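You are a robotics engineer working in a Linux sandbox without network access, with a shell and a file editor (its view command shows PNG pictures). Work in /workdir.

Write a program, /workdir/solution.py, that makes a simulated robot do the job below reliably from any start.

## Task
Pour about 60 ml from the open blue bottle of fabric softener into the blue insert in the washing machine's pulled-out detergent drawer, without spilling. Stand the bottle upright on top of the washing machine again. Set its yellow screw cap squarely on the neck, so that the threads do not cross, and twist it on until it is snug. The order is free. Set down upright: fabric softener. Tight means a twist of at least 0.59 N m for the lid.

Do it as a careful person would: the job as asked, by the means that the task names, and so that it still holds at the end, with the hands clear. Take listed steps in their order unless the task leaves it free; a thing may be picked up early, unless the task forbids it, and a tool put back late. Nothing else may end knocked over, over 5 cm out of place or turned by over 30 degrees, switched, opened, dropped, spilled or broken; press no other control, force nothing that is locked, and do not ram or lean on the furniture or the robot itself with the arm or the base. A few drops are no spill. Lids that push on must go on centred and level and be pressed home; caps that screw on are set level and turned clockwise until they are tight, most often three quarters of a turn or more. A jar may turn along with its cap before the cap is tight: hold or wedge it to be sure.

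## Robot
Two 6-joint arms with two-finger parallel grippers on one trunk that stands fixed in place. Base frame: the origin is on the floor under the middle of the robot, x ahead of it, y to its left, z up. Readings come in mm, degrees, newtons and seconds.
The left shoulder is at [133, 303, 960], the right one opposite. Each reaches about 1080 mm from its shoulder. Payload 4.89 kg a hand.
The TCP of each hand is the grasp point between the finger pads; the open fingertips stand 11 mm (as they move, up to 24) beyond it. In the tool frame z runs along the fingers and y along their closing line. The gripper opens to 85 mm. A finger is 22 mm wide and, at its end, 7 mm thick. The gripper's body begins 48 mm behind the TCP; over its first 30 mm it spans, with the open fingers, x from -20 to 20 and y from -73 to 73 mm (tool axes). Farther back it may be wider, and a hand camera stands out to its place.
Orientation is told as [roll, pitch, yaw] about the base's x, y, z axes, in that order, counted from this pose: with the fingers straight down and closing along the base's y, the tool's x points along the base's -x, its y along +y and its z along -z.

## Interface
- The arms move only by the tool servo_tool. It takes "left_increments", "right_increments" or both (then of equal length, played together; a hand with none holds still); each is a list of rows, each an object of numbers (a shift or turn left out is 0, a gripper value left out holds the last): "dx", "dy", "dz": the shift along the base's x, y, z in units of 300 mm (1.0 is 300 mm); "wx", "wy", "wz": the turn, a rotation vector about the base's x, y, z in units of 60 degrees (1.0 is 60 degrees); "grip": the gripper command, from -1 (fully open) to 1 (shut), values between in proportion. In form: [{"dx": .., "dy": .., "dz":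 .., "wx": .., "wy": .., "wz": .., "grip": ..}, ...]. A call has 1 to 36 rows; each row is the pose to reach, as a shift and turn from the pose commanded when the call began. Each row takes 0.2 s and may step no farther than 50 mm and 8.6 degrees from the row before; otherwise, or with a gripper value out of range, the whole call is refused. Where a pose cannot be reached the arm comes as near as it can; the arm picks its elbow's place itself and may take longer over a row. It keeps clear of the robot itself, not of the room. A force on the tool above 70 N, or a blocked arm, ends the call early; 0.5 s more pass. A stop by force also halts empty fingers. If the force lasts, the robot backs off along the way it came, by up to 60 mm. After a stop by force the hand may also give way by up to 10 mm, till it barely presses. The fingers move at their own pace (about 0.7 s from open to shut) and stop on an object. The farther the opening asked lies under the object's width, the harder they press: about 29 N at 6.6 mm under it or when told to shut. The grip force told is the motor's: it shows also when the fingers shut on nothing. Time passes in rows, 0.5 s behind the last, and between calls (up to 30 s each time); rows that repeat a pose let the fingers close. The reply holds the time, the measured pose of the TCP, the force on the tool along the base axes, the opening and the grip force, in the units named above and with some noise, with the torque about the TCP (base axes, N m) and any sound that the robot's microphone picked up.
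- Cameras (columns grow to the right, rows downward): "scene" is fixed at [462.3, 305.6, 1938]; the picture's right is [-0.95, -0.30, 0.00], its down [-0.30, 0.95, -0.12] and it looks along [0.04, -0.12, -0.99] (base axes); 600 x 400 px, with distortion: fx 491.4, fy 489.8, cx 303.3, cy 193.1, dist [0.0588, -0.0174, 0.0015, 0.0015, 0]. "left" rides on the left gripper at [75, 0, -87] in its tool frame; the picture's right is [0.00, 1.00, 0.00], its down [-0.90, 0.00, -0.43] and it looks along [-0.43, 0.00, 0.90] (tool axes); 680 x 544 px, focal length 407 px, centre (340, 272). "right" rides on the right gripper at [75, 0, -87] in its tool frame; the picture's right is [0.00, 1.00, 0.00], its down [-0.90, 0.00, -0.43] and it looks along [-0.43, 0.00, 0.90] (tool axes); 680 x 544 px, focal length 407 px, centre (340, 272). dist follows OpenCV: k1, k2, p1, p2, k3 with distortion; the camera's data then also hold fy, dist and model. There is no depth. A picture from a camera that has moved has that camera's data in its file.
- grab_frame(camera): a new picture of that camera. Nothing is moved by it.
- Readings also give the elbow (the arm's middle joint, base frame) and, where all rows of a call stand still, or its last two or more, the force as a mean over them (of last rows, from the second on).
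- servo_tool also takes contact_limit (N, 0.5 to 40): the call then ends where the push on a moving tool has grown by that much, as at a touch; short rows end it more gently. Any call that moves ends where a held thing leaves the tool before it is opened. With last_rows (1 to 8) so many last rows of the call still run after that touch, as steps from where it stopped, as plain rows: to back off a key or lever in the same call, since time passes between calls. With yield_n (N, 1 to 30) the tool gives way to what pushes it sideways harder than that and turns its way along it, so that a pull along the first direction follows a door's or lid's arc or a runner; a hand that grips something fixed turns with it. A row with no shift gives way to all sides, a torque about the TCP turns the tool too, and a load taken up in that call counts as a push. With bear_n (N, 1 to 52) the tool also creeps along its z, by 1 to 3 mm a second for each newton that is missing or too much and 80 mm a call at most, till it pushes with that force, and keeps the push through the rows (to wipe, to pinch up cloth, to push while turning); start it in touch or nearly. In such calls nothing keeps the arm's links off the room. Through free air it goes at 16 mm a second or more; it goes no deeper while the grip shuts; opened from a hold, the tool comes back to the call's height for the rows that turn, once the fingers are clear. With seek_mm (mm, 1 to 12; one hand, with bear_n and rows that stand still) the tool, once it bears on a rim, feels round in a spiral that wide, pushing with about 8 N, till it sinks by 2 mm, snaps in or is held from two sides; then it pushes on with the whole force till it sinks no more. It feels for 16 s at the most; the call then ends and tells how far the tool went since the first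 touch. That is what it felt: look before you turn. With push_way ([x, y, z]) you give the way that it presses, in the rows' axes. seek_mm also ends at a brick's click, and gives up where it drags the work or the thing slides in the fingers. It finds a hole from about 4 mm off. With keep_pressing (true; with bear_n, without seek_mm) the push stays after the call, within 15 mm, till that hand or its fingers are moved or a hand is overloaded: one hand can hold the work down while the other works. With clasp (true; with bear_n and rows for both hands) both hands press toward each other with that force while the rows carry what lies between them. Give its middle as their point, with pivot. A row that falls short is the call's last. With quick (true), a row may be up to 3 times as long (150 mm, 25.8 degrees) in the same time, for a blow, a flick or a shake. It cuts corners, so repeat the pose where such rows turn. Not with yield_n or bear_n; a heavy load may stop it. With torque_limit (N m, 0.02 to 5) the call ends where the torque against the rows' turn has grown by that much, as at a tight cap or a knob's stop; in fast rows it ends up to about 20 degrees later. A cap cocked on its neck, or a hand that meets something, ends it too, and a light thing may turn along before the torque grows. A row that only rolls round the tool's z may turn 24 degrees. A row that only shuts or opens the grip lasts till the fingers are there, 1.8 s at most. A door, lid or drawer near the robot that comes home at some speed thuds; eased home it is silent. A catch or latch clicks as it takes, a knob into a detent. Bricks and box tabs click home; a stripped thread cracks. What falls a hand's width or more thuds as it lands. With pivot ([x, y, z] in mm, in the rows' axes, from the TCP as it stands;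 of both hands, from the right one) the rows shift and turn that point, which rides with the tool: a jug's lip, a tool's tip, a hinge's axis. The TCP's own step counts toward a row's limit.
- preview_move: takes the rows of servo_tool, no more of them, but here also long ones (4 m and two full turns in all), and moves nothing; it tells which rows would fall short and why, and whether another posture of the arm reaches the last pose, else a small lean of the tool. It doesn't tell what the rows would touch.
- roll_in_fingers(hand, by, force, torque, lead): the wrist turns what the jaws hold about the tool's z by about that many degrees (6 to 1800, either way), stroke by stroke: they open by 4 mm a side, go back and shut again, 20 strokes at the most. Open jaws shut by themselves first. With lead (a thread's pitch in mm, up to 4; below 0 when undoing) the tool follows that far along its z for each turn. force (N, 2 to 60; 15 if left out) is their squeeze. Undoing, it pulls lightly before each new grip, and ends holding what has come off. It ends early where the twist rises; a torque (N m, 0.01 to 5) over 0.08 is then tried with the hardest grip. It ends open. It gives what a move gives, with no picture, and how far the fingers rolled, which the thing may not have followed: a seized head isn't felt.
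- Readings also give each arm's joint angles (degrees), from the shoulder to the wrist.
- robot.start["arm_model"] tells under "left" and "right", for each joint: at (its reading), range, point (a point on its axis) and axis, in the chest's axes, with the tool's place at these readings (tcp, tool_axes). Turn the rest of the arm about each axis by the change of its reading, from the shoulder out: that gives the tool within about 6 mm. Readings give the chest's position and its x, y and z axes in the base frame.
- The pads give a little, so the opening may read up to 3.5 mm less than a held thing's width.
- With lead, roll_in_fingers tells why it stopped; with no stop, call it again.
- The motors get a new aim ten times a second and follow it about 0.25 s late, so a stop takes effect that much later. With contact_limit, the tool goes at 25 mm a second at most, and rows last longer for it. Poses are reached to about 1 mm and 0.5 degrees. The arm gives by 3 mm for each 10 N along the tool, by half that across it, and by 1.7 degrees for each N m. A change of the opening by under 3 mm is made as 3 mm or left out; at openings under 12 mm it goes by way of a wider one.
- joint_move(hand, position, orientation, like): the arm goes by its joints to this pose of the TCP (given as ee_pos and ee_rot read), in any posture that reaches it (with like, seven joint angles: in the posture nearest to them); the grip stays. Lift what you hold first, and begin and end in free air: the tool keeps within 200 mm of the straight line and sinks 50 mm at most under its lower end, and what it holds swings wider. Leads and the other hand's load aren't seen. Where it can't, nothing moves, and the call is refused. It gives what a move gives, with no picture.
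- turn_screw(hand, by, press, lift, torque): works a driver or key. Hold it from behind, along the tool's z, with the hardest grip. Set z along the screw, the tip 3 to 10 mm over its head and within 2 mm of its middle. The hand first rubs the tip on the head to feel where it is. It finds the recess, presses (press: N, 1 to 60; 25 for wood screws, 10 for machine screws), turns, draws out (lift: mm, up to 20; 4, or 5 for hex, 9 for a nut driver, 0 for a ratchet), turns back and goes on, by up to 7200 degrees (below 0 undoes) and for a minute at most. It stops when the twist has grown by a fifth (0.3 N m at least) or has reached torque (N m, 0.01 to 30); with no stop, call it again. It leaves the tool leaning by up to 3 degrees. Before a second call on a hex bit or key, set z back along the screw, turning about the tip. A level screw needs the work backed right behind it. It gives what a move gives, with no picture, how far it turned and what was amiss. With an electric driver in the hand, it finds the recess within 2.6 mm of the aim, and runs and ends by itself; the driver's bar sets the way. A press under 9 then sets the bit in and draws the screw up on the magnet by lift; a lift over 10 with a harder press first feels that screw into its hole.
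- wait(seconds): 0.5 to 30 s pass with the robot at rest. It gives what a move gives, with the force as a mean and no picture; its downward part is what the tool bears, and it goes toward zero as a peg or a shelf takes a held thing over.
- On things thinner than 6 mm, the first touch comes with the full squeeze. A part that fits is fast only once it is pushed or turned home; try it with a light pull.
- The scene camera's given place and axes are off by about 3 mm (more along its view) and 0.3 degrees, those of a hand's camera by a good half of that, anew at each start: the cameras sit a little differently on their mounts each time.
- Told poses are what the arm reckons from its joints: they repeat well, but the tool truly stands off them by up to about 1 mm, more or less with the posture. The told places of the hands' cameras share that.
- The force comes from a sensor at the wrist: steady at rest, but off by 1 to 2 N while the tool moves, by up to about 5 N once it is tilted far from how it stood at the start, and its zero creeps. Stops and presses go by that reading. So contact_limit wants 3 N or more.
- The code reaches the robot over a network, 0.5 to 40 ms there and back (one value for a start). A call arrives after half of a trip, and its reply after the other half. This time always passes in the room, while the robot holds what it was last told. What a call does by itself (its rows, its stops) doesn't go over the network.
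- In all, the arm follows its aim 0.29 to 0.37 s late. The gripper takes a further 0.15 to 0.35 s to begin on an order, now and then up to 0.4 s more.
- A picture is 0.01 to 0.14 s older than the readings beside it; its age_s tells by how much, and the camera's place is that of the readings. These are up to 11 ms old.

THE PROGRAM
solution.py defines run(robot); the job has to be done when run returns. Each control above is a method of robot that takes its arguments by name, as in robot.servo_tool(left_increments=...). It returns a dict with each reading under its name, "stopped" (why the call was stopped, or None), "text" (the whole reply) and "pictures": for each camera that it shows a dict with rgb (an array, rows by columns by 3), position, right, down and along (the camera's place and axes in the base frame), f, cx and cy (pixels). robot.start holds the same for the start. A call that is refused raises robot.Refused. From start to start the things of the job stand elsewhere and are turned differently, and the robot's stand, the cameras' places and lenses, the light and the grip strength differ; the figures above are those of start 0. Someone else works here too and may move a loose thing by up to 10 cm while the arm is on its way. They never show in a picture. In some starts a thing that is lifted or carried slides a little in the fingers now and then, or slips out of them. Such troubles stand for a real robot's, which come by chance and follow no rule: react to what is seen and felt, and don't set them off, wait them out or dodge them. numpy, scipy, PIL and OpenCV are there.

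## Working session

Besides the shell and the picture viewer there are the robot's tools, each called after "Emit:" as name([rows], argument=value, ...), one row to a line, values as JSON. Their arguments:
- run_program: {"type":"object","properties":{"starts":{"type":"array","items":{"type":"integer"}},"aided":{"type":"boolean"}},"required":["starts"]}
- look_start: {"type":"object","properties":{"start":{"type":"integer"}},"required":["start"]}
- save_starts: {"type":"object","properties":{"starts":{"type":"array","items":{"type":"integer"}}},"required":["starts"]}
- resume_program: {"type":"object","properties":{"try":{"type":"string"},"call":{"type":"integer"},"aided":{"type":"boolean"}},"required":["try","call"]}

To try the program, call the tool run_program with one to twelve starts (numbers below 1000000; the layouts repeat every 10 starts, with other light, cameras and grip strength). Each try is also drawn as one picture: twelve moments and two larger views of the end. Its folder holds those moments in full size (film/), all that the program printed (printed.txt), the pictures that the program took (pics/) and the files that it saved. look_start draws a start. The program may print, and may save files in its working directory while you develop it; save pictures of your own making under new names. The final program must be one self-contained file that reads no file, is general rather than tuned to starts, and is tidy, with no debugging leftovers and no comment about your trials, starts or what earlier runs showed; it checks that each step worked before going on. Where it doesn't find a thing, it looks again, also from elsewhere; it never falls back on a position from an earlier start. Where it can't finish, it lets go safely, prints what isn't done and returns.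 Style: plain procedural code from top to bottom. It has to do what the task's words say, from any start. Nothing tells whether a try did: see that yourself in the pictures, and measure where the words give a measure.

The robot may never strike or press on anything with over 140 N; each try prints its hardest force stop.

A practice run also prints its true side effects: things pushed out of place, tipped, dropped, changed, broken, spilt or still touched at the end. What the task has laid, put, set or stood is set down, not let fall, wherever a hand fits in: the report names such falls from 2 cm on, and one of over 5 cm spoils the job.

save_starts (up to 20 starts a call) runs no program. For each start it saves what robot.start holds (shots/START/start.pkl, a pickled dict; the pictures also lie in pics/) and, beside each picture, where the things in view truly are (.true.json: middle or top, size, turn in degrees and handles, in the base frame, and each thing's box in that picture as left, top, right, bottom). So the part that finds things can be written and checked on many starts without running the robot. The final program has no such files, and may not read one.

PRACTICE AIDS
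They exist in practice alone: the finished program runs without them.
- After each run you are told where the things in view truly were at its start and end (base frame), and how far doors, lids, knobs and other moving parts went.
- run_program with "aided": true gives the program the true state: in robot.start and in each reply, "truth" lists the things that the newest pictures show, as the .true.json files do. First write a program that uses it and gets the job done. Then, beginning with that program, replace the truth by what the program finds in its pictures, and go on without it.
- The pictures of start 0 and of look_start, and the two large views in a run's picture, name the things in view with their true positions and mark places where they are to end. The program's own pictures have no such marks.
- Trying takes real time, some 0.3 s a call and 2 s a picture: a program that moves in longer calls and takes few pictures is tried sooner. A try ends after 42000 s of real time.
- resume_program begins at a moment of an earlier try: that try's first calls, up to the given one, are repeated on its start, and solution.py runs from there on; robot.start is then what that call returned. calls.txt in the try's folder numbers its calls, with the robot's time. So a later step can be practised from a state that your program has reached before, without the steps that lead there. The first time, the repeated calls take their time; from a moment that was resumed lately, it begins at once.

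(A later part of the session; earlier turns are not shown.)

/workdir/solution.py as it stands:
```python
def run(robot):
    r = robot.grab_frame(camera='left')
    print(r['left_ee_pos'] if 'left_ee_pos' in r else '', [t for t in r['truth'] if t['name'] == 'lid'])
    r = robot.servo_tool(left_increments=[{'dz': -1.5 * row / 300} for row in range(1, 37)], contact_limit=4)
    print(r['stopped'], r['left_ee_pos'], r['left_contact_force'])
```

```bash
cd /workdir; ls; cat build.sh; wc -l src/*; cat src/a_base.py
```

```text
build.sh
dev
keep
pics
runs
shots
solution.py
src
start0
#!/bin/bash
cd /workdir; cat src/[a-h]_*.py "$@" > solution.py; python -m pyflakes solution.py 2>/dev/null; python -c "import ast;ast.parse(open('solution.py').read())"; wc -l solution.py
  299 src/a_base.py
  217 src/b_see.py
  273 src/c_plan.py
  113 src/d_move.py
  223 src/e_steps.py
  164 src/f_pour.py
  118 src/g_cap.py
   71 src/h_run.py
 1478 total
"""Pour fabric softener into the washing machine's drawer, stand the bottle back and screw its cap on.

One hand (the holder) grips the bottle from the side, pours by rolling and steadies the bottle afterwards.
The other (the capper) works from above: it watches, turns the bottle by its neck if need be, and fits the cap.
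Units are mm, degrees, N and s. Poses are 4 x 4 matrices in the base frame; `w` holds what is known of the world.
"""
import warnings
from itertools import islice, product
from types import SimpleNamespace

import cv2
import numpy as np
from scipy.optimize import least_squares
from scipy.spatial.transform import Rotation

warnings.filterwarnings('ignore', 'Gimbal lock')     # a level hand has many equal sets of Euler angles

HANDS = ('right', 'left')
UP = np.array([0., 0., 1.])

DOSE = 60.              # ml
TWIST = 0.78            # N m, safely above the 0.59 that counts as tight
TOP = 850.              # height of the washing machine's top
INSERT_FOOT = 741.      # height of the drawer's floor
MOUTH = 237.            # heights over the bottle's foot: the mouth as it shows in pictures,
RIM = 263.              # the rim that the cap meets and the liquid runs over,
NECK = 244.             # and where the neck is gripped from above
CAP_HALF = 18.          # half the cap's height; its frame lies at its middle, with z toward its closed end
CAP_RADIUS = 24.2
CAP_SEAT = 11.          # how far the cap's middle sinks under the rim before the thread takes it
SHORT = 10.             # a grip from above stays this far short of the spot that it is meant for

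# Boxes in the machine's frame: origin under its front left corner, x along the front, y toward the wall.
FURNITURE = np.array([[[0, 0, 0], [1200, 500, TOP]],               # washing machine and dryer
                      [[197, -50, 0], [1200, 0, 815]],             # their dials and doors
                      [[15, -200, 0], [197, -148, 817]],           # the drawer's front and handle
                      [[-3000, -3000, 0], [3000, 3000, 797]],      # the drawer and all else that is low
                      [[-3000, 500, 0], [3000, 3000, 3000]]])      # the wall
MAST = np.array([[-115, -35, 0], [-45, 35, 2000]])                 # on the robot's trunk, in the base frame
# Upright cylinders (x, radius, height) that enclose each loose thing with room to spare.
BULK = {'bottle': [(-23, 42, 215), (23, 42, 215), (0, 28, RIM + 3)], 'cap': [(0, 36, 26)],
        'soap': [(0, 39, 140), (0, 28, 186)]}


class Trouble(Exception):
    """A step did not work out."""


# ---------------------------------------------------------------- geometry

def turn(axis, degrees):
    return Rotation.from_rotvec(np.radians(degrees) * np.asarray(axis, float)).as_matrix()


def pose(position, axes=np.eye(3)):
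    frame = np.eye(4)
    frame[:3, :3], frame[:3, 3] = axes, position
    return frame


def standing(x, y, yaw=0., z=TOP):
    return pose([x, y, z], turn(UP, yaw))


def resting(x, y, yaw=0., tip=0):
    """The cap's pose on the top: upright (tip 0), lying with its closed end toward the yaw (90) or upside down (180)."""
    return pose([x, y, TOP + (CAP_RADIUS if tip == 90 else CAP_HALF)], turn(UP, yaw) @ turn([0, 1, 0], tip))


def tip_of(frame):
    return np.degrees(np.arccos(np.clip(frame[2, 2], -1, 1)))


def lies(cap):
    return 45 < tip_of(cap) < 135


def yaw_of(frame):
    return np.degrees(np.arctan2(frame[1, 0], frame[0, 0]))


def place(frames, points):
    """Points given in each of the frames, in the frames' parent."""
    return np.asarray(points, float) @ np.swapaxes(frames[..., :3, :3], -1, -2) + frames[..., None, :3, 3]


def raised(frame, height):
    return pose(height * UP) @ frame


def backed(tool, distance):
    """The tool's pose drawn back along its fingers."""
    return tool @ pose([0, 0, -distance])


def from_above(position, yaw, lean=0.):
    """A pose with the fingers down, leaning toward the yaw that the hand's camera faces."""
    return pose(position, turn(UP, yaw) @ turn([0, 1, 0], 180 - lean))


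def difference(a, b):
    """Shift and rotation vector that lead from pose a to pose b."""
    return b[:3, 3] - a[:3, 3], np.degrees(Rotation.from_matrix(b[:3, :3] @ a[:3, :3].T).as_rotvec())


def distance(a, b):
    return np.linalg.norm(a[:3, 3] - b[:3, 3])


def between(a, b, parts):
    """Poses at these parts of the straight way from a to b."""
    shift, rotation = difference(a, b)
    frames = np.tile(a, (len(parts), 1, 1))
    frames[:, :3, :3] = turn(np.outer(parts, rotation), 1) @ a[:3, :3]
    frames[:, :3, 3] += np.outer(parts, shift)
    return frames


def eased(steps):
    """Parts of a way, from rest to rest, none of which is longer than the steps-th part."""
    count = int(np.pi / 2 * steps) + 1
    return (1 - np.cos(np.pi * np.arange(1, count + 1) / count)) / 2


def route(*poses, step=45.):
    """Poses on straight lines through the given ones, at most step mm and a sixth as many degrees apart."""
    legs = []
    for a, b in zip(poses, poses[1:]):
        shift, rotation = np.linalg.norm(difference(a, b), axis=1)
        legs.append(between(a, b, eased(max(shift, 6 * rotation) / step)))
    return np.concatenate(legs)


def rings(sections, squareness=1., count=24):
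    """Points on level ovals, each given as (height, half length, half width)."""
    angle = np.linspace(0, 2 * np.pi, count, endpoint=False)
    x, y = (np.sign(v) * np.abs(v) ** (1 / squareness) for v in (np.cos(angle), np.sin(angle)))
    return np.vstack([np.column_stack([a * x, b * y, np.full(count, z)]) for z, a, b in sections])


SIDE_GRIP = pose([-10, 0, 110], [[0, 0, 1], [0, -1, 0], [1, 0, 0]])    # the holder's tool in the bottle's frame
BOTTLE_HULL = rings([(0, 56, 33), (70, 56, 33), (135, 56, 33), (195, 56, 33), (230, 23, 23), (RIM, 23, 23)], 1.3, 12)
CAP_HULL = rings([(z, CAP_RADIUS, CAP_RADIUS) for z in (-CAP_HALF, CAP_HALF)], count=8)
HULLS = {'bottle': BOTTLE_HULL, 'cap': CAP_HULL}


# ---------------------------------------------------------------- the arms

SHOULDER = np.array([60., -420., 960.])     # of the right arm; the left arm is its mirror image
UPPER_ARM, FOREARM, WRIST_SIDE, WRIST_LINK, HAND_LENGTH = 425., 392., 134., 100., 242.
JOINT_LIMITS = np.array([[-165, -90, 20, -60, 22, -170], [165, 105, 146, 265, 135, 170]])
# Spheres (x, y, z, radius) round the gripper and its camera, in the tool's frame.
HAND_SPHERES = np.array([[0, 0, -95, 46], [85, 0, -100, 34], [-50, 0, -75, 28], [0, 48, -40, 28], [0, -48, -40, 28],
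                         [0, 44, 2, 15], [0, -44, 2, 15]], float)
HAND_CAMERA = pose([75, 0, -87], turn([0, 1, 0], -25.5) @ turn(UP, 90))       # x to its right, z along its view
TRUNK_END, FOREARM_END, WRIST_END = 7, 12, 17       # where these parts end in the list of an arm's spheres


def mirror(hand):
    return np.array([1., 1. if hand == 'right' else -1., 1.])


def dot(a, b):
    return (a * b).sum(-1)


def joints_for(hand, tools, wrist):
    """Joint angles for tool poses, elbow up, NaN where out of reach. wrist is the sign of the fifth joint."""
    tools = np.asarray(tools).reshape(-1, 4, 4)
    x, z, tcp = (tools[:, :3, k] * mirror(hand) for k in (0, 2, 3))
    centre = tcp - HAND_LENGTH * z - SHOULDER
    with np.errstate(invalid='ignore', divide='ignore'):
        pan = np.arctan2(centre[:, 1], centre[:, 0]) - np.arcsin(WRIST_SIDE / np.hypot(centre[:, 0], centre[:, 1]))
        out = np.column_stack([np.cos(pan), np.sin(pan), 0 * pan])
        side = np.cross(UP, out)
        bend = wrist * np.arccos(dot(z, side))
        link = np.cross(z, side) / np.sin(bend)[:, None]
        end = centre - WRIST_LINK * link
        far, high = dot(end, out), end[:, 2]
        elbow = np.arccos((far ** 2 + high ** 2 - UPPER_ARM ** 2 - FOREARM ** 2) / (2 * UPPER_ARM * FOREARM))
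        lift = np.arctan2(far, high) - np.arctan2(FOREARM * np.sin(elbow), UPPER_ARM + FOREARM * np.cos(elbow))
        nod = (lift + elbow - np.arctan2(-link[:, 2], dot(link, out)) + 1.3) % (2 * np.pi) - 1.3
        roll = np.arctan2(-dot(x, np.cross(z, link)), -dot(x, link))
    return np.degrees(np.column_stack([pan, lift, elbow, nod, bend, roll]))


def arm_spheres(hand, joints, load=()):
    """Centres (one set for each row of joints) and radii of spheres round the arm, its hand and the load."""
    pan, lift, elbow, nod, bend, roll = np.radians(np.atleast_2d(joints)).T[:, :, None]
    out = np.hstack([np.cos(pan), np.sin(pan), 0 * pan])
    side = np.cross(UP, out)
    upper, fore, link, across = (out * np.sin(a) + UP * np.cos(a) for a in
                                 (lift, lift + elbow, lift + elbow - nod + np.pi / 2, lift + elbow - nod + np.pi))
    z = across * np.sin(bend) + side * np.cos(bend)
    x = -link * np.cos(roll) - np.cross(z, link) * np.sin(roll)
    knee = SHOULDER + UPPER_ARM * upper
    end = knee + FOREARM * fore
    centre = end + WRIST_SIDE * side + WRIST_LINK * link
    spheres = [(SHOULDER + 0 * z, 90), (SHOULDER - 100 * UP + 0 * z, 90)]
    spheres += [(SHOULDER + 138 * side + t * UPPER_ARM * upper, 78) for t in (0, .25, .5, .75, 1)]
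    spheres += [(knee + 7 * side + t * FOREARM * fore, r) for t, r in ((0, 75), (.2, 60), (.4, 60), (.6, 60), (.8, 60))]
    spheres += [(end - 5 * side, 72), (end + WRIST_SIDE * side - 12 * link, 67), (centre - 12 * z, 63),
                (centre + 50 * z, 55), (centre + 100 * z, 55)]
    x, z, tcp = x * mirror(hand), z * mirror(hand), (centre + HAND_LENGTH * z) * mirror(hand)
    carried = np.vstack([HAND_SPHERES, *load])
    centres = np.concatenate([np.stack([c for c, _ in spheres], 1) * mirror(hand),
                              tcp[:, None] + carried[:, :3] @ np.stack([x, np.cross(z, x), z], 1)], 1)
    return centres, np.r_[[r for _, r in spheres], carried[:, 3]]


def tools_for(hand, joints):
    """The tool's pose for each row of joints, from where the ends of its axes and its origin go."""
    points = arm_spheres(hand, joints, [np.eye(4)])[0][:, -4:]
    return np.array([pose(ends[3], (ends[:3] - ends[3]).T) for ends in points])


def load_of(hull, grip, margin):
    """Spheres round a held thing, in the tool's frame. grip is the tool's pose in the thing's frame."""
    return [np.column_stack([place(np.linalg.inv(grip), hull), np.full(len(hull), margin)])]


def sphere_gap(a, b):
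    """Least gap between two sets of spheres, for each row of the first."""
    square = dot(a[0], a[0])[:, :, None] + dot(b[0], b[0])[:, None] - 2 * a[0] @ np.swapaxes(b[0], 1, 2)
    return (np.sqrt(np.abs(square)) - a[1][:, None] - b[1]).min((1, 2))


def box_gap(points, box):
    beyond = np.maximum(box[0] - points, points - box[1])
    return np.linalg.norm(np.maximum(beyond, 0), axis=-1) + np.minimum(beyond.max(-1), 0)


def room_round(w, hand, joints, things, load=()):
    """For each row of joints, the room that the arm keeps from the furniture, the things and itself."""
    centres, radii = arm_spheres(hand, joints, load)
    local = place(np.linalg.inv(w.machine), centres)
    gaps = [box_gap(local, box) for box in FURNITURE] + [box_gap(centres, MAST)]
    for name, frame in things.items():
        for x, radius, height in BULK[name]:
            offset = centres - place(frame, [[x, 0, 0]])
            aside, above = np.hypot(offset[..., 0], offset[..., 1]) - radius, offset[..., 2] - height
            gaps.append(np.hypot(np.maximum(aside, 0), np.maximum(above, 0)))
    room = (np.min(gaps, 0) - radii)[:, TRUNK_END - 3:].min(1)
    for near, far in ((TRUNK_END, FOREARM_END), (FOREARM_END, WRIST_END)):
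        room = np.minimum(room, sphere_gap((centres[:, :near], radii[:near]), (centres[:, far:], radii[far:])))
    return room


def clearance(w, hand, joints, things, load=()):
    """The room round the arm or its distance from joint limits and singular postures, whichever is less."""
    angles = np.array(joints)
    angles[:, 4] = np.abs(angles[:, 4])
    slack = 3 * np.minimum(angles - JOINT_LIMITS[0], JOINT_LIMITS[1] - angles).min(1)
    slopes = np.radians(np.cumsum(angles[:, 1:4] * [1, 1, -1], 1) + [0, 0, 90])
    reach = np.sin(slopes) @ [UPPER_ARM, FOREARM, WRIST_LINK]
    return np.nan_to_num(np.min([room_round(w, hand, joints, things, load), slack, reach - 100], 0), nan=-1000.)


def swept(hand, joints, load=()):
    """All the spheres that an arm passes through, as one set."""
    centres, radii = arm_spheres(hand, joints, load)
    return centres.reshape(1, -1, 3), np.tile(radii, len(centres))


def other(hand):
    return 'left' if hand == 'right' else 'right'


def without(w, *names):
    """The things on the top that are in the way, leaving out those named."""
    return {name: frame for name, frame in w.things.items() if name in BULK and name not in names}


def tool_of(w, hand):
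    axes = Rotation.from_euler('xyz', w.reply[hand + '_ee_rot'], degrees=True).as_matrix()
    return pose(w.reply[hand + '_ee_pos'], axes @ np.diag([-1., 1., -1.]))


def joints_of(w, hand):
    return np.delete(w.reply[hand + '_joint angles'], 2)[None]


def wrist_of(w, hand):
    return np.sign(joints_of(w, hand)[0, 4])


def body_of(w, hand):
    return arm_spheres(hand, joints_of(w, hand))


def is_holding(w, hand):
    return w.reply[hand + '_finger_gap'] > 20 and w.reply[hand + '_grasp_force'] > 8


def busy_arm(w, hand):
    """The other arm's spheres if it holds something and so cannot make way for this hand, else None."""
    return body_of(w, other(hand)) if is_holding(w, other(hand)) else None
```

```bash
cd /workdir; cat src/b_see.py
```

```text
# ---------------------------------------------------------------- seeing

# For each thing: range of hue, least saturation, least brightness, height of its frame, and its outline.
# The standing bottle mirrors the white top, so that it shows slimmer than when it is lifted.
MOUTH_RING = rings([(MOUTH, 21.8, 21.8)])
STANDING_BODY = rings([(2, 49.5, 19), (40, 51.5, 21), (130, 54.6, 28.5), (150, 55, 30.7), (170, 54, 30.8)], 1.3)
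LIFTED_BODY = rings([(2, 48, 28.5), (12, 55.5, 33), (151, 57.5, 31), (170, 55.5, 31)], 1.3)
LOOKS = {
    'bottle': ((216, 250), .40, .03, TOP, np.vstack([MOUTH_RING, STANDING_BODY])),
    'lifted bottle': ((212, 250), .20, .12, TOP, np.vstack([MOUTH_RING, LIFTED_BODY])),
    'cap': ((33, 64), .50, .10, TOP + CAP_HALF, rings([(-18, 24.4, 24.4), (15, 24.5, 24.5), (18, 23, 23)], count=40)),
    'soap': ((85, 160), .18, .10, TOP, rings([(2, 29, 29), (128, 28.5, 28.5)])),
    'insert': ((190, 216), .30, .08, INSERT_FOOT, rings([(12, 54, 54), (50, 55, 55)], 3.5, 32)),
}
COMPASS = rings([(0, 1, 1)], count=32)[:, :2].T


def project(picture, points):
    offset = np.asarray(points) - picture['position']
    depth = np.maximum(offset @ picture['along'], 1.)
    x, y = (np.clip(offset @ picture[axis] / depth, -1.5, 1.5) for axis in ('right', 'down'))
    k1, k2, p1, p2, k3 = picture.get('dist', np.zeros(5))
    r2 = x * x + y * y
    gain = 1 + r2 * (k1 + r2 * (k2 + r2 * k3))
    x, y = x * gain + 2 * p1 * x * y + p2 * (r2 + 2 * x * x), y * gain + p1 * (r2 + 2 * y * y) + 2 * p2 * x * y
    return np.stack([picture['cx'] + picture['f'] * x, picture['cy'] + picture.get('fy', picture['f']) * y], -1)


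def on_level(picture, pixel, z):
    """The point at height z that a pixel shows, lens distortion aside."""
    x, y = (np.asarray(pixel) - [picture['cx'], picture['cy']]) / picture['f']
    ray = x * np.array(picture['right']) + y * np.array(picture['down']) + picture['along']
    return picture['position'] + ray * (z - picture['position'][2]) / ray[2]


def pixels_per_mm(picture, point):
    return picture['f'] / max((point - np.array(picture['position'])) @ picture['along'], 30.)


def outline_mask(picture, points, grow=0):
    mask = np.zeros(picture['rgb'].shape[:2], np.uint8)
    cv2.fillConvexPoly(mask, cv2.convexHull(np.round(project(picture, points)).astype(np.int32)), 1)
    return cv2.dilate(mask, np.ones((2 * grow + 1, 2 * grow + 1), np.uint8)) > 0


def hsv_of(picture):
    smooth = cv2.GaussianBlur(np.asarray(picture['rgb'], np.float32) / 255, (3, 3), 0)
    return cv2.split(cv2.cvtColor(smooth, cv2.COLOR_RGB2HSV))


def without_specks(mask):
    return cv2.morphologyEx(mask.astype(np.uint8), cv2.MORPH_OPEN, np.ones((3, 3), np.uint8)) > 0


def colour_mask(picture, name):
    (low, high), least_saturation, least_value = LOOKS[name][:3]
    hue, saturation, value = hsv_of(picture)
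    return without_specks((hue > low) & (hue < high) & (saturation > least_saturation) & (value > least_value))


def vivid_part(picture, name, blob, share):
    """The pixels of a thing's hue in and beside a blob whose colour is at least this share as strong as the blob's.

    That takes in the thing where it looks pale, but not its tinted shadow or its reflections.
    """
    (low, high), (hue, saturation, value) = LOOKS[name][0], hsv_of(picture)
    span = 1 + 2 * int(np.sqrt(blob.sum()) / 4)
    beside = cv2.dilate(blob.astype(np.uint8), np.ones((span, span)))
    strength = saturation * value * (hue > low - 3) * (hue < high + 2) * beside
    return without_specks(strength > share * np.percentile(strength[blob], 90))


def tips_of(mask):
    """The pixel of a mask that lies farthest out, for each direction of the compass."""
    hull = cv2.convexHull(np.argwhere(mask)[:, ::-1].astype(np.int32))[:, 0]
    return hull[(hull @ COMPASS).argmax(0)]


def fit_outline(picture, mask, shape, frame_for, guesses, doubtful=False):
    """Fit a shape's convex outline to a mask, which may go on into a doubtful area.

    frame_for makes the shape's pose from the numbers sought. Returns the pose and the share of the outline that agrees.
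    """
    tips = tips_of(mask)
    least, most = dot(tips, COMPASS.T), dot(tips_of(mask | doubtful), COMPASS.T)
    whole = ((tips > 1) & (tips < np.array(mask.shape[::-1]) - 2)).all(1)

    def misfit(numbers):
        reach = (project(picture, place(frame_for(numbers), shape)) @ COMPASS).max(0) - .5
        return whole * (reach - np.clip(reach, least, most))

    rough = [least_squares(misfit, guess, loss='soft_l1', f_scale=2., max_nfev=25).x for guess in guesses]
    best = min((least_squares(misfit, start, loss='cauchy', max_nfev=25) for start in rough), key=lambda fit: fit.cost)
    frame = frame_for(best.x)
    tolerance = 1.2 + 1.5 * pixels_per_mm(picture, place(frame, shape).mean(0))
    return frame, np.mean(whole & (np.abs(best.fun) < tolerance))


def plausible(w, name, frame):
    """Whether a thing of this kind can be at this place."""
    if w.machine is None:
        return np.hypot(*frame[:2, 3]) < 1200
    x, y = (np.linalg.inv(w.machine) @ frame)[:2, 3]
    return (20 < x < 200 and -150 < y < 20) if name == 'insert' else (0 < x < 800 and 0 < y < 500)


def cap_from(w, picture, blob, x, y):
    """The pose and fit of a cap at rest: its outline tells if it lies, and its dark inside which end is open."""
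    def fitted(tip, yaws):
        """The camera's place is least sure along its view, so the fit may shift by some mm that way."""
        frame, share = fit_outline(picture, whole, LOOKS['cap'][4],
                                   lambda n: pose(7 * np.tanh(n[3] / 7) * along) @ resting(*n[:2], n[2] * (tip > 0), tip),
                                   [(x, y, yaw, 0) for yaw in yaws])
        return pose((resting(x, y, 0, tip)[2, 3] - frame[2, 3]) / along[2] * along) @ frame, share

    along, value, whole = np.array(picture['along']), hsv_of(picture)[2], vivid_part(picture, 'cap', blob, .32)
    if not whole.any():
        return resting(x, y), 0.
    on_end, lying = fitted(0, [0]), fitted(90, [0, 60, 120])
    cap, share = lying if lying[1] > on_end[1] + .12 else on_end
    facing = cap[:3, 2] @ (picture['position'] - cap[:3, 3]) / distance(cap, pose(picture['position']))
    end = outline_mask(picture, place(cap, rings([(np.sign(facing) * CAP_HALF, 15, 15)])))
    if end.any() and abs(facing) > .28:
        reverse = (np.median(value[end]) < .45 * np.percentile(value[blob], 90)) == (facing > 0)
    else:
        reverse = w.things.get('cap', cap)[:3, 2] @ cap[:3, 2] < 0
    return cap @ pose([0, 0, 0], turn([1, 0, 0], 180 * reverse)), share


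def sightings(w, picture, name):
    """Poses at which a picture shows the thing, each with the share of its outline that fits, the best first."""
    foot, shape = LOOKS[name][3:]
    mask = colour_mask(picture, name)
    if name == 'cap' and 'bottle' in w.things:
        mask &= ~outline_mask(picture, place(w.things['bottle'], LOOKS['bottle'][4]), 2)
    middle = foot + .6 * shape[:, 2].max()
    scale = picture['f'] / max(picture['position'][2] - middle, 100.)
    bridge = 1 + 2 * int(scale * (40 if name == 'soap' else 4))
    count, labels, _, _ = cv2.connectedComponentsWithStats(cv2.dilate(mask.astype(np.uint8), np.ones((bridge, bridge))))
    found = []
    for label in range(1, count):
        blob = mask & (labels == label)
        if blob.sum() < 40:
            continue
        x, y, _ = on_level(picture, np.argwhere(blob).mean(0)[::-1], middle)
        if blob.sum() < .15 * outline_mask(picture, place(standing(x, y, 0, foot), shape)).sum():
            continue
        guesses = [(x, y, yaw) for yaw in {'bottle': (0, 60, 120), 'insert': (0, 30, 60)}.get(name, (0,))]
        frame, share = (cap_from(w, picture, blob, x, y) if name == 'cap'
                        else fit_outline(picture, blob, shape, lambda n: standing(*n, foot), guesses))
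        if share > .4 and plausible(w, name, frame):
            found.append((share, frame))
    return sorted(found, key=lambda sighting: -sighting[0])


def machine_from(picture, insert):
    """The machine's frame and how well it fits, from the front and left edges of its top beside the insert."""
    span = np.arange(-700., 700., 2.)
    x, y = np.meshgrid(insert[0, 3] + span, insert[1, 3] + span)
    pixels = project(picture, np.stack([x, y, np.full_like(x, TOP)], -1)).astype(np.float32)
    _, saturation, value = hsv_of(picture)
    white = np.log(value * (1 - saturation) + .05)
    plan = cv2.remap(white, pixels[..., 0], pixels[..., 1], cv2.INTER_LINEAR, borderValue=np.nan)
    front, left = np.arange(10., 560., 14.), np.arange(10., 460., 14.)
    edge = np.vstack([np.column_stack([front, 0 * front]), np.column_stack([0 * left, left])])
    inward = np.repeat([[0., 8.], [8., 0.]], [len(front), len(left)], 0)
    corners = -np.mgrid[70:146:4, -112:1:4].reshape(2, -1).T
    best = (-1., None)
    for yaw in np.arange(0., 360., 1.5):
        axes = turn(UP, yaw)[:2, :2]
        inner, outer = (np.round(((corners[:, None] + edge + k * inward) @ axes.T - span[0]) / 2).astype(int)
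                        for k in (1, -1))
        step = plan[inner[..., 1], inner[..., 0]] - plan[outer[..., 1], outer[..., 0]]
        score = np.nan_to_num(np.tanh(step / .4)).mean(1)
        if score.max() > best[0]:
            best = (score.max(), standing(*(insert[:2, 3] + axes @ corners[score.argmax()]), yaw, 0))
    return best


def best_sighting(w, pictures, name, least=.4):
    found = [sighting for picture in pictures for sighting in sightings(w, picture, name) if sighting[0] > least]
    return max(found, key=lambda sighting: sighting[0])[1] if found else None


def mouth_in(picture, bottle):
    """The middle of the bottle's mouth, from the edge of the dark disc that it shows; None if there is no such disc."""
    ring, radii = rings([(0, 1, 1)], count=60), np.arange(14., 29., .2)
    centre = place(bottle, [[0, 0, MOUTH]])[0]
    brightness = np.log(hsv_of(picture)[2] + .1)
    for _ in range(2):
        pixels = project(picture, centre + ring[:, None] * radii[:, None]).astype(np.float32)
        profile = cv2.remap(brightness, pixels[..., 0], pixels[..., 1], cv2.INTER_LINEAR)
        edge = (centre + ring * radii[3:-3][(profile[:, 6:] - profile[:, :-6]).argmax(1), None])[:, :2]
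        fit = least_squares(lambda n: np.linalg.norm(edge - n[:2], axis=1) - n[2], [*centre[:2], 21.],
                            loss='cauchy', f_scale=.3)
        centre[:2] = fit.x[:2]
    return centre if np.mean(np.abs(fit.fun) < .8) > .6 and abs(fit.x[2] - 21.3) < 1.8 else None


def seen_near(picture, name, expected, frame_for, least=.45, neighbour=None):
    """The pose of a thing near its expected pose, with the three freedoms of frame_for; None if it is not there.

    Within the outline of the neighbour's points the picture does not count.
    """
    shape = LOOKS[name][4]
    points = place(expected, shape)
    near = outline_mask(picture, points, int(25 * pixels_per_mm(picture, points.mean(0))))
    doubtful = near & (neighbour is not None and outline_mask(picture, neighbour, 2))
    mask = colour_mask(picture, name) & near & ~doubtful
    if name in ('cap', 'insert') and mask.any():
        mask = vivid_part(picture, name, mask, .45) & ~doubtful
    if mask.sum() < 200:
        return None
    frame, share = fit_outline(picture, mask, shape, lambda n: expected @ frame_for(n), [np.zeros(3)], doubtful)
    return frame if share > least else None
```

```bash
cd /workdir; cat src/c_plan.py src/d_move.py
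```

```text
# ---------------------------------------------------------------- planning

TILTS = np.arange(0., 111., 5.)
APPROACH = 125.         # a hand starts this far from its grip
CARRY = 25.             # the holder carries the bottle this high over the top,
HOP = 19.               # and a hand from above moves a thing this high over it
LEANS = (0, 10, -10, 20, -20, 35, -35, 45, -45)     # a hand from above may lean to reach farther or past an obstacle


def room_for(w, hand, joints, things, load=(), avoid=None):
    """The clearance at each row of joints, also from the other arm's spheres if they are to be avoided."""
    room = clearance(w, hand, joints, things, load)
    return room if avoid is None else np.fmin(room, sphere_gap(arm_spheres(hand, joints, load), avoid))


def room_at(w, hand, wrist, tools, things, load=(), avoid=None):
    """The joints for tool poses and the clearance at each."""
    joints = joints_for(hand, tools, wrist)
    return joints, room_for(w, hand, joints, things, load, avoid)


def stays_clear(room):
    """Whether the room along a way is enough: as much as at its ends, and growing if it begins in a tight place."""
    least = max(min(0, room[0], room[-1]), -15)
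    return np.all(room >= np.minimum(least, room[0] + 2 * np.arange(len(room))) - 3)


def way_between(w, hand, wrist, start, goal, things, load=(), avoid=None, step=45.):
    """Rows of joints that take the tool from start to goal straight, over the things or by a point aside. Else None."""
    def detours():
        yield []
        for height in (1050, 1190, 1270):
            yield [raised(end, height - end[2, 3]) for end in (start, goal) if end[2, 3] < height - 10]
        shifts = sorted(np.mgrid[-240:241:80, -240:241:80, 0:241:80].reshape(3, -1).T, key=np.linalg.norm)
        points = np.array([pose(shift) for shift in shifts]) @ between(start, goal, [.5])
        yield from points[room_at(w, hand, wrist, points, things, load, avoid)[1] > 5][:30, None]

    for detour in detours():
        joints, room = room_at(w, hand, wrist, [start, *route(start, *detour, goal, step=step)], things, load, avoid)
        if np.abs(np.diff(joints, axis=0)).max() < 40 and stays_clear(room):
            return joints[1:]
    return None


def joint_route(hand, a, b):
    """Rows of joints on the straight line from a to b, so close together that the tool can step from one to the next."""
    tools = tools_for(hand, np.linspace(a, b, 21))
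    steps = np.linalg.norm([difference(*pair) for pair in zip(tools, tools[1:])], axis=2) / [44, 7.5]
    return a + np.outer(eased(20 * steps.max()), b - a)


def joint_way(w, hand, goal, things, avoid):
    """Rows of joints that take an empty hand to the goal's joints by way of one of many scattered postures. Else None.

    If the wrist has to change to its other posture, it does so there, by its bend alone.
    """
    def is_clear(a, b):
        return stays_clear(room_for(w, hand, np.linspace(a, b, 3 + int(np.abs(b - a).max() / 3)), things, (), avoid))

    start, rng = joints_of(w, hand)[0], np.random.default_rng(0)
    if room_for(w, hand, goal[None], things, (), avoid)[0] < -15:
        return None
    firsts = start + rng.random((4000, 1)) * (goal - start) + rng.normal(0, [30, 25, 25, 50, 35, 50], (4000, 6))
    firsts[:, 4] = np.sign(start[4]) * (np.abs(firsts[:, 4]) if start[4] * goal[4] > 0 else 32)
    seconds = firsts * [1, 1, 1, 1, np.sign(start[4] * goal[4]), 1]
    room = np.minimum(*(room_for(w, hand, joints, things, (), avoid) for joints in (firsts, seconds)))
    length = (np.abs(firsts - start) + np.abs(goal - seconds)) @ [3, 3, 2, 1, 1, .5]
    for k in np.argsort(length):
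        if room[k] > 25 and is_clear(goal, seconds[k]) and is_clear(start, firsts[k]):
            return np.vstack([joint_route(hand, start, firsts[k]), seconds[k], joint_route(hand, seconds[k], goal)])
    return None


def way_to(w, hand, goal, things, wrist, avoid, load=(), step=45.):
    """Rows of joints that take a hand from where it is to a goal, a load without swinging it. None if there are none."""
    way = None
    if wrist_of(w, hand) == wrist:
        way = way_between(w, hand, wrist, tool_of(w, hand), goal, things, load, avoid, step)
    if way is None and not load:
        way = joint_way(w, hand, joints_for(hand, goal, wrist)[0], things, avoid)
    return way


def grips_from_above(w, hand, spot, things, avoid=None, leans=(0,), least=0, yaws=range(0, 360, 15)):
    """Clear poses for gripping at a spot from above, the most comfortable first."""
    for lean in leans:
        grips = backed(np.array([from_above(spot, yaw, lean) for yaw in yaws]), SHORT)
        joints, room = room_at(w, hand, 1, grips, things, (), avoid)
        room = np.minimum(room, room_at(w, hand, 1, backed(grips, APPROACH), things, (), avoid)[1])
        order = np.argsort(np.abs(joints[:, 5]) / 10 - np.minimum(room, 10))
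        yield from grips[order][room[order] >= least]


def pouring_pose(pour, tilt):
    """The bottle's pose at a tilt, with its lip over the aim."""
    axes = turn(UP, pour.yaw) @ turn([1, 0, 0], -pour.side * tilt)
    lip = np.r_[pour.aim[:2] - 8 * pour.side * turn(UP, pour.yaw)[:2, 1], np.interp(tilt, TILTS, pour.heights)]
    return pose(lip - axes @ [0, 21 * pour.side, RIM], axes)


def pouring_aim(w):
    """The middle of that part of the insert which is not under the machine's front."""
    x, y = (np.linalg.inv(w.machine) @ w.things['insert'])[:2, 3]
    return place(w.machine, [[x, min(y, (y - 58) / 2), 0]])[0]


def pour_options(w, holder):
    """Ways for a hand to pour, each with the lowest lip heights that keep everything clear, the best first."""
    load, things, options = load_of(BOTTLE_HULL, SIDE_GRIP, 16), without(w, 'bottle'), []
    for yaw in yaw_of(w.machine) + np.arange(0, 360, 15):
        for side, wrist in ((1, -1), (-1, -1), (1, 1), (-1, 1)):
            pour = SimpleNamespace(holder=holder, wrist=wrist, yaw=yaw, side=side, aim=pouring_aim(w), heights=0 * TILTS)
            bottles = np.array([pouring_pose(pour, tilt) for tilt in TILTS])
            pour.heights += np.interp(TILTS, [0, 40], [TOP + CARRY, 825]) - place(bottles, BOTTLE_HULL)[..., 2].min(1)
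            for _ in range(12):
                tools = bottles @ SIDE_GRIP
                tools[:, 2, 3] += pour.heights
                joints = joints_for(holder, tools, wrist)
                if not np.abs(joints[0, 5]) < 90:
                    break
                room = clearance(w, holder, joints, things, load)
                if room.min() >= 0:
                    pour.heights[TILTS >= 85] = pour.heights[TILTS >= 85].max()
                    pour.heights = np.maximum.accumulate(pour.heights[::-1])[::-1]
                    pour.cost = pour.heights[-1] + np.abs(joints[:, 2] - 100).max() - min(np.abs(joints[:, 4]).min(), 45)
                    options.append(pour)
                    break
                pour.heights += 8 * (room < 0)
    return sorted(options, key=lambda option: option.cost)


def station_room(w, pour, bottles):
    """For bottles standing so, the room for the holder to grip them from the side and the capper from above."""
    capper, things = other(pour.holder), without(w, 'bottle')
    shoulder = SHOULDER * mirror(capper)
    necks = np.array([from_above(foot + RIM * UP, np.degrees(np.arctan2(*(foot - shoulder)[1::-1])))
                      for foot in bottles[:, :3, 3]])
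    room = np.full(len(bottles), 30.)
    for back in (0, APPROACH):
        holding = joints_for(pour.holder, backed(bottles @ SIDE_GRIP, back), pour.wrist)
        capping = joints_for(capper, backed(necks, back), 1)
        room = np.min([room, clearance(w, pour.holder, holding, things), clearance(w, capper, capping, things),
                       sphere_gap(arm_spheres(pour.holder, holding), arm_spheres(capper, capping))], 0)
    for frame in things.values():
        room = np.minimum(room, np.linalg.norm(bottles[:, :2, 3] - frame[:2, 3], axis=1) - 125)
    return np.nan_to_num(room, nan=-1000.)


def leads_to_pour(w, pour, bottle):
    """Whether the holder can carry the bottle between this place and the insert."""
    return way_between(w, pour.holder, pour.wrist, raised(bottle, CARRY) @ SIDE_GRIP, pouring_pose(pour, 0) @ SIDE_GRIP,
                       without(w, 'bottle'), load_of(BOTTLE_HULL, SIDE_GRIP, 10)) is not None


def stations(w, pour, near, reaches=((0,), LEANS, ())):
    """Places well within the top where the holder can stand the bottle and the capper close it, the best first.

    They leave the capper room to take the cap with one of the given sets of leans; an empty set asks for none.
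    """
    bottles = np.array([w.machine @ standing(x, y, yaw) for x in range(90, 491, 40) for y in range(120, 341, 36)
                        for yaw in range(0, 360, 15)])
    room = station_room(w, pour, bottles)
    twist = np.degrees(np.arccos(np.clip(bottles[:, :3, 0] @ turn(UP, pour.yaw)[:, 0], -1, 1)))
    order = np.argsort(np.linalg.norm(bottles[:, :2, 3] - near[:2], axis=1) / 25 + twist / 6 - room)
    for leans in reaches:
        for bottle in bottles[order][room[order] >= 0][:100]:
            holder = arm_spheres(pour.holder, joints_for(pour.holder, bottle @ SIDE_GRIP, pour.wrist))
            grips = grips_from_above(w, other(pour.holder), w.things['cap'][:3, 3],
                                     dict(without(w, 'cap'), bottle=bottle), holder, leans, least=3)
            if (not leans or next(grips, None) is not None) and leads_to_pour(w, pour, bottle):
                yield bottle


def pour_sweep(pour):
    joints = joints_for(pour.holder, [pouring_pose(pour, tilt) @ SIDE_GRIP for tilt in TILTS[::2]], pour.wrist)
    return swept(pour.holder, joints, load_of(BOTTLE_HULL, SIDE_GRIP, 25))


def watch_poses(w, pour):
    """Poses clear of the pouring arm from which the capper sees the insert and the tilted bottle, and what each costs.

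    A pose costs more the more of them is outside the picture or hidden, and the higher it is.
    """
    bottle = pouring_pose(pour, 70)
    tools = np.array([pose(pour.aim, from_above(pour.aim, yaw)[:3, :3]) for yaw in range(0, 360, 30)])
    shifts = np.tile(np.eye(4), (324, 1, 1))
    shifts[:, :3, 3] = np.mgrid[-240:241:60, -240:241:60, 1030:1271:80].reshape(3, -1).T
    tools = (shifts[:, None] @ tools).reshape(-1, 4, 4)
    cameras = tools @ HAND_CAMERA
    sights = np.vstack([place(bottle, LOOKS['lifted bottle'][4][::3]), place(w.things['insert'], LOOKS['insert'][4][::3])])
    x, y, depth = place(np.linalg.inv(cameras), sights).T
    x, y = np.abs(x / depth), y / depth
    shown = (x < .78) & (y > -.6) & (y < np.where(x < .3, .45, .1))      # the fingers fill the lower corners
    behind_front = np.maximum((np.linalg.inv(w.machine) @ cameras)[:, 1, 3] + 20, 0)
    behind_holder = np.maximum(-(np.linalg.inv(bottle) @ cameras)[:, 0, 3] - 80, 0)
    aslant = np.linalg.norm(cameras[:, :2, 3] - pour.aim[:2], axis=1)
    cost = 1500 * (1 - shown.mean(0)) + 2 * behind_front + behind_holder + (aslant + tools[:, 2, 3] - 1030) / 2
    best = np.argsort(cost)[:400]
    best = best[room_at(w, other(pour.holder), 1, tools[best], without(w, 'bottle'), (), pour_sweep(pour))[1] >= 5]
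    return tools[best], cost[best]


def choose_pour(w):
    """The holder and its way of pouring: the best that has a station on the top to go with it."""
    options = [option for hand in HANDS for option in pour_options(w, hand)[:8]]
    for pour in options:
        pour.cost += min([*watch_poses(w, pour)[1], 600]) / 4
    for leans in ((0,), LEANS, ()):
        for pour in sorted(options, key=lambda option: option.cost):
            if next(stations(w, pour, pour.aim, [leans]), None) is not None:
                return pour
    raise Trouble('found no way to reach both the bottle and the insert')


def cap_grips(w, hands, cap, leans, least=0):
    """Each hand's clear grips on a resting cap. A lying one is taken round its wall or across its ends."""
    yaws = yaw_of(cap[:, 2:]) + np.arange(0, 360, 90) if lies(cap) else range(0, 360, 15)
    return [(hand, grip) for hand in hands
            for grip in grips_from_above(w, hand, cap[:3, 3], without(w, 'cap'), busy_arm(w, hand), leans, least, yaws)]


def readiness(w, hands, cap):
    """A score for a resting cap: being upright counts most, then whether the next step is within reach."""
    if tip_of(cap) < 45:
        next_step = cap_grips(w, [other(w.pour.holder)], cap, (0,), 10)
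    else:
        next_step = [grip for _, grip in cap_grips(w, hands, cap, (45, -45), 2)
                     if not lies(cap) or grip[:3, 2] @ cap[:3, 2] < -.5]
    return (2 if next_step else bool(cap_grips(w, hands, cap, (0,), 5))) - round(tip_of(cap) / 30)


def free_spots(w, name):
    """Points well within the top that have room round them for the named thing."""
    spots = place(w.machine, [[x, y, TOP] for x in range(120, 541, 60) for y in range(110, 351, 80)])
    return [spot for spot in spots
            if all(np.hypot(*(spot - frame[:3, 3])[:2]) > 118 for frame in without(w, name).values())]


def cap_moves(w, hands):
    """Moves (hand, grip, target) of the cap that leave it readier than it is, the best first.

    A hand that takes the cap leaning by 45 degrees and sets it down leaning the other way gives it a quarter turn.
    """
    cap, things, scores, moves = w.things['cap'], without(w, 'cap'), {}, []
    now = readiness(w, hands, cap)
    for hand in hands:
        shifts = [(lean, lean) for lean in LEANS if cap_grips(w, [hand], cap, (lean,))][:2]
        for lean, end_lean in shifts + ([(45, -45), (-45, 45)] if tip_of(cap) > 45 else []):
            ends = [end for spot in free_spots(w, 'cap') for end in grips_from_above(
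                w, hand, spot + CAP_HALF * UP, things, busy_arm(w, hand), (end_lean,), 0, range(0, 360, 30))]
            for (_, grip), end in product(cap_grips(w, [hand], cap, (lean,))[:4], ends):
                target = end @ np.linalg.inv(grip) @ cap
                target[2, 3] = TOP + (CAP_RADIUS if lies(target) else CAP_HALF)
                key = tuple(target[:3, 2:].round(1).flat)
                if key not in scores:
                    scores[key] = readiness(w, hands, target)
                if scores[key] > now:
                    effort = np.linalg.norm(difference(grip, end), axis=1) @ [1, 2] + 3 * abs(lean)
                    effort += 500 * abs(grip[:3, 1] @ cap[:3, 2])       # its ends give a poor hold
                    moves.append((effort - 2000 * scores[key], hand, grip, target))
    return [move[1:] for move in sorted(moves, key=lambda move: move[0])]


def out_of_the_way(w, hands):
    """Places for the bottle, those first that leave the hands the most grips on the cap."""
    def grips_left(bottle):
        imagined = SimpleNamespace(**{**vars(w), 'things': dict(w.things, bottle=bottle)})
        return len(cap_grips(imagined, hands, w.things['cap'], LEANS))

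    places = [pose(spot, w.things['bottle'][:3, :3]) for spot in free_spots(w, 'bottle')]
    return sorted((bottle for bottle in places if distance(bottle, w.things['bottle']) > 70), key=grips_left, reverse=True)


# ---------------------------------------------------------------- moving

OPEN, SHUT = -1., 1.


def increments(start, path):
    """The rows that lead from a pose along a path. A first step that is too long for one row takes two."""
    if any(np.linalg.norm(difference(start, path[0]), axis=1) > [48, 8]):
        path = [*between(start, path[0], [.5]), *path]
    names = ('dx', 'dy', 'dz', 'wx', 'wy', 'wz')
    steps = (difference(start, frame) for frame in path)
    return [dict(zip(names, np.r_[shift / 300, rotation / 60].tolist())) for shift, rotation in steps]


def servo(w, hand, rows, **options):
    """Play rows with one hand. Returns why the call was stopped, if it was."""
    w.reply = w.robot.servo_tool(**{hand + '_increments': rows}, **options)
    return w.reply['stopped']


def follow(w, hand, path, **options):
    for first in range(0, len(path), 35):
        part = path[first:first + 35]
        stopped = servo(w, hand, increments(tool_of(w, hand), part), **options)
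        shift, rotation = difference(tool_of(w, hand), part[-1])
        if stopped or np.linalg.norm(shift) > 8 or np.linalg.norm(rotation) > 4:
            raise Trouble(stopped or f'the {hand} hand fell short of its goal')


def go_along(w, hand, way):
    """Follow rows of joints. Where the wrist changes its posture, a joint move takes it through."""
    for leg in np.split(way, np.flatnonzero(np.diff(np.sign(way[:, 4]))) + 1):
        tools = tools_for(hand, leg)
        if np.sign(leg[0, 4]) != wrist_of(w, hand):
            angles = Rotation.from_matrix(tools[0, :3, :3] @ np.diag([-1., 1., -1.])).as_euler('xyz', degrees=True)
            w.reply = w.robot.joint_move(hand=hand, position=tools[0, :3, 3].tolist(), orientation=angles.tolist(),
                                         like=np.insert(leg[0], 2, 0).tolist())
            if np.abs(joints_of(w, hand) - leg[0]).max() > 10:
                raise Trouble(f'the {hand} wrist did not turn over')
        follow(w, hand, tools)


def go_straight(w, hand, goal, step=25., **options):
    path = route(tool_of(w, hand), goal, step=step)
    make_way(w, other(hand), swept(hand, joints_for(hand, path, wrist_of(w, hand))))
    follow(w, hand, path, **options)


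def set_grip(w, hand, grip):
    """Open or shut the fingers and return their gap."""
    servo(w, hand, [{'grip': grip}])
    return w.reply[hand + '_finger_gap']


def look(w, *cameras):
    return [w.robot.grab_frame(camera=camera)['pictures'][camera] for camera in cameras]


def make_way(w, hand, passing, margin=-10):
    """Move an idle hand to the nearest place that is clear of the spheres that the other arm is to pass through."""
    gap = sphere_gap(body_of(w, hand), passing)[0]
    if is_holding(w, hand) and gap < -10:
        raise Trouble('the arms are in each other\'s way')
    if is_holding(w, hand) or not gap < margin:
        return
    start, wrist = tool_of(w, hand), wrist_of(w, hand)
    shifts = sorted(np.mgrid[-640:401:80, -720:721:80, 0:361:120].reshape(3, -1).T, key=np.linalg.norm)
    goals = np.array([pose(shift) @ start for shift in shifts])
    joints, room = room_at(w, hand, wrist, goals, without(w))
    free = (goal for goal, row in zip(goals[room > 10], joints[room > 10])
            if sphere_gap(arm_spheres(hand, row), passing)[0] > 30)
    for goal in islice(free, 12):
        way = way_to(w, hand, goal, without(w), wrist, body_of(w, other(hand)))
        if way is not None:
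            return go_along(w, hand, way)
    raise Trouble(f'the {hand} hand has no room to make way')


def cleared_way(w, hand, goal, things, wrist=1, load=()):
    """A way for a hand through free air to a goal. The other hand leaves that way if it has to."""
    for avoid in (body_of(w, other(hand)), busy_arm(w, hand)):
        way = way_to(w, hand, goal, things, wrist, avoid, load)
        if way is not None:
            make_way(w, other(hand), swept(hand, way, load), 20 if load else -4)
            return way
    raise Trouble(f'the {hand} hand has no clear way to its goal')


def travel(w, hand, goal, things, wrist=1, load=()):
    go_along(w, hand, cleared_way(w, hand, goal, things, wrist, load))


def touch_down(w, hand, height):
    """Lower a held thing until it is borne: till a touch with the TCP at the expected height, or three at one place."""
    touches = [np.inf, np.inf]
    for _ in range(10):
        stopped = servo(w, hand, [{'dz': -1.5 * row / 300} for row in range(1, 37)], contact_limit=4)
        if not is_holding(w, hand):
            raise Trouble('the held thing slipped out')
        if stopped:
            touches.append(tool_of(w, hand)[2, 3])
            if abs(touches[-1] - height) < 3 or touches[-3] - touches[-1] < 2:
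                del w.lifted[hand]
                return
    raise Trouble('felt no support under the held thing')


def withdraw(w, hand):
    """Open a hand and draw it back from what it held."""
    set_grip(w, hand, OPEN)
    go_straight(w, hand, backed(tool_of(w, hand), APPROACH))
```

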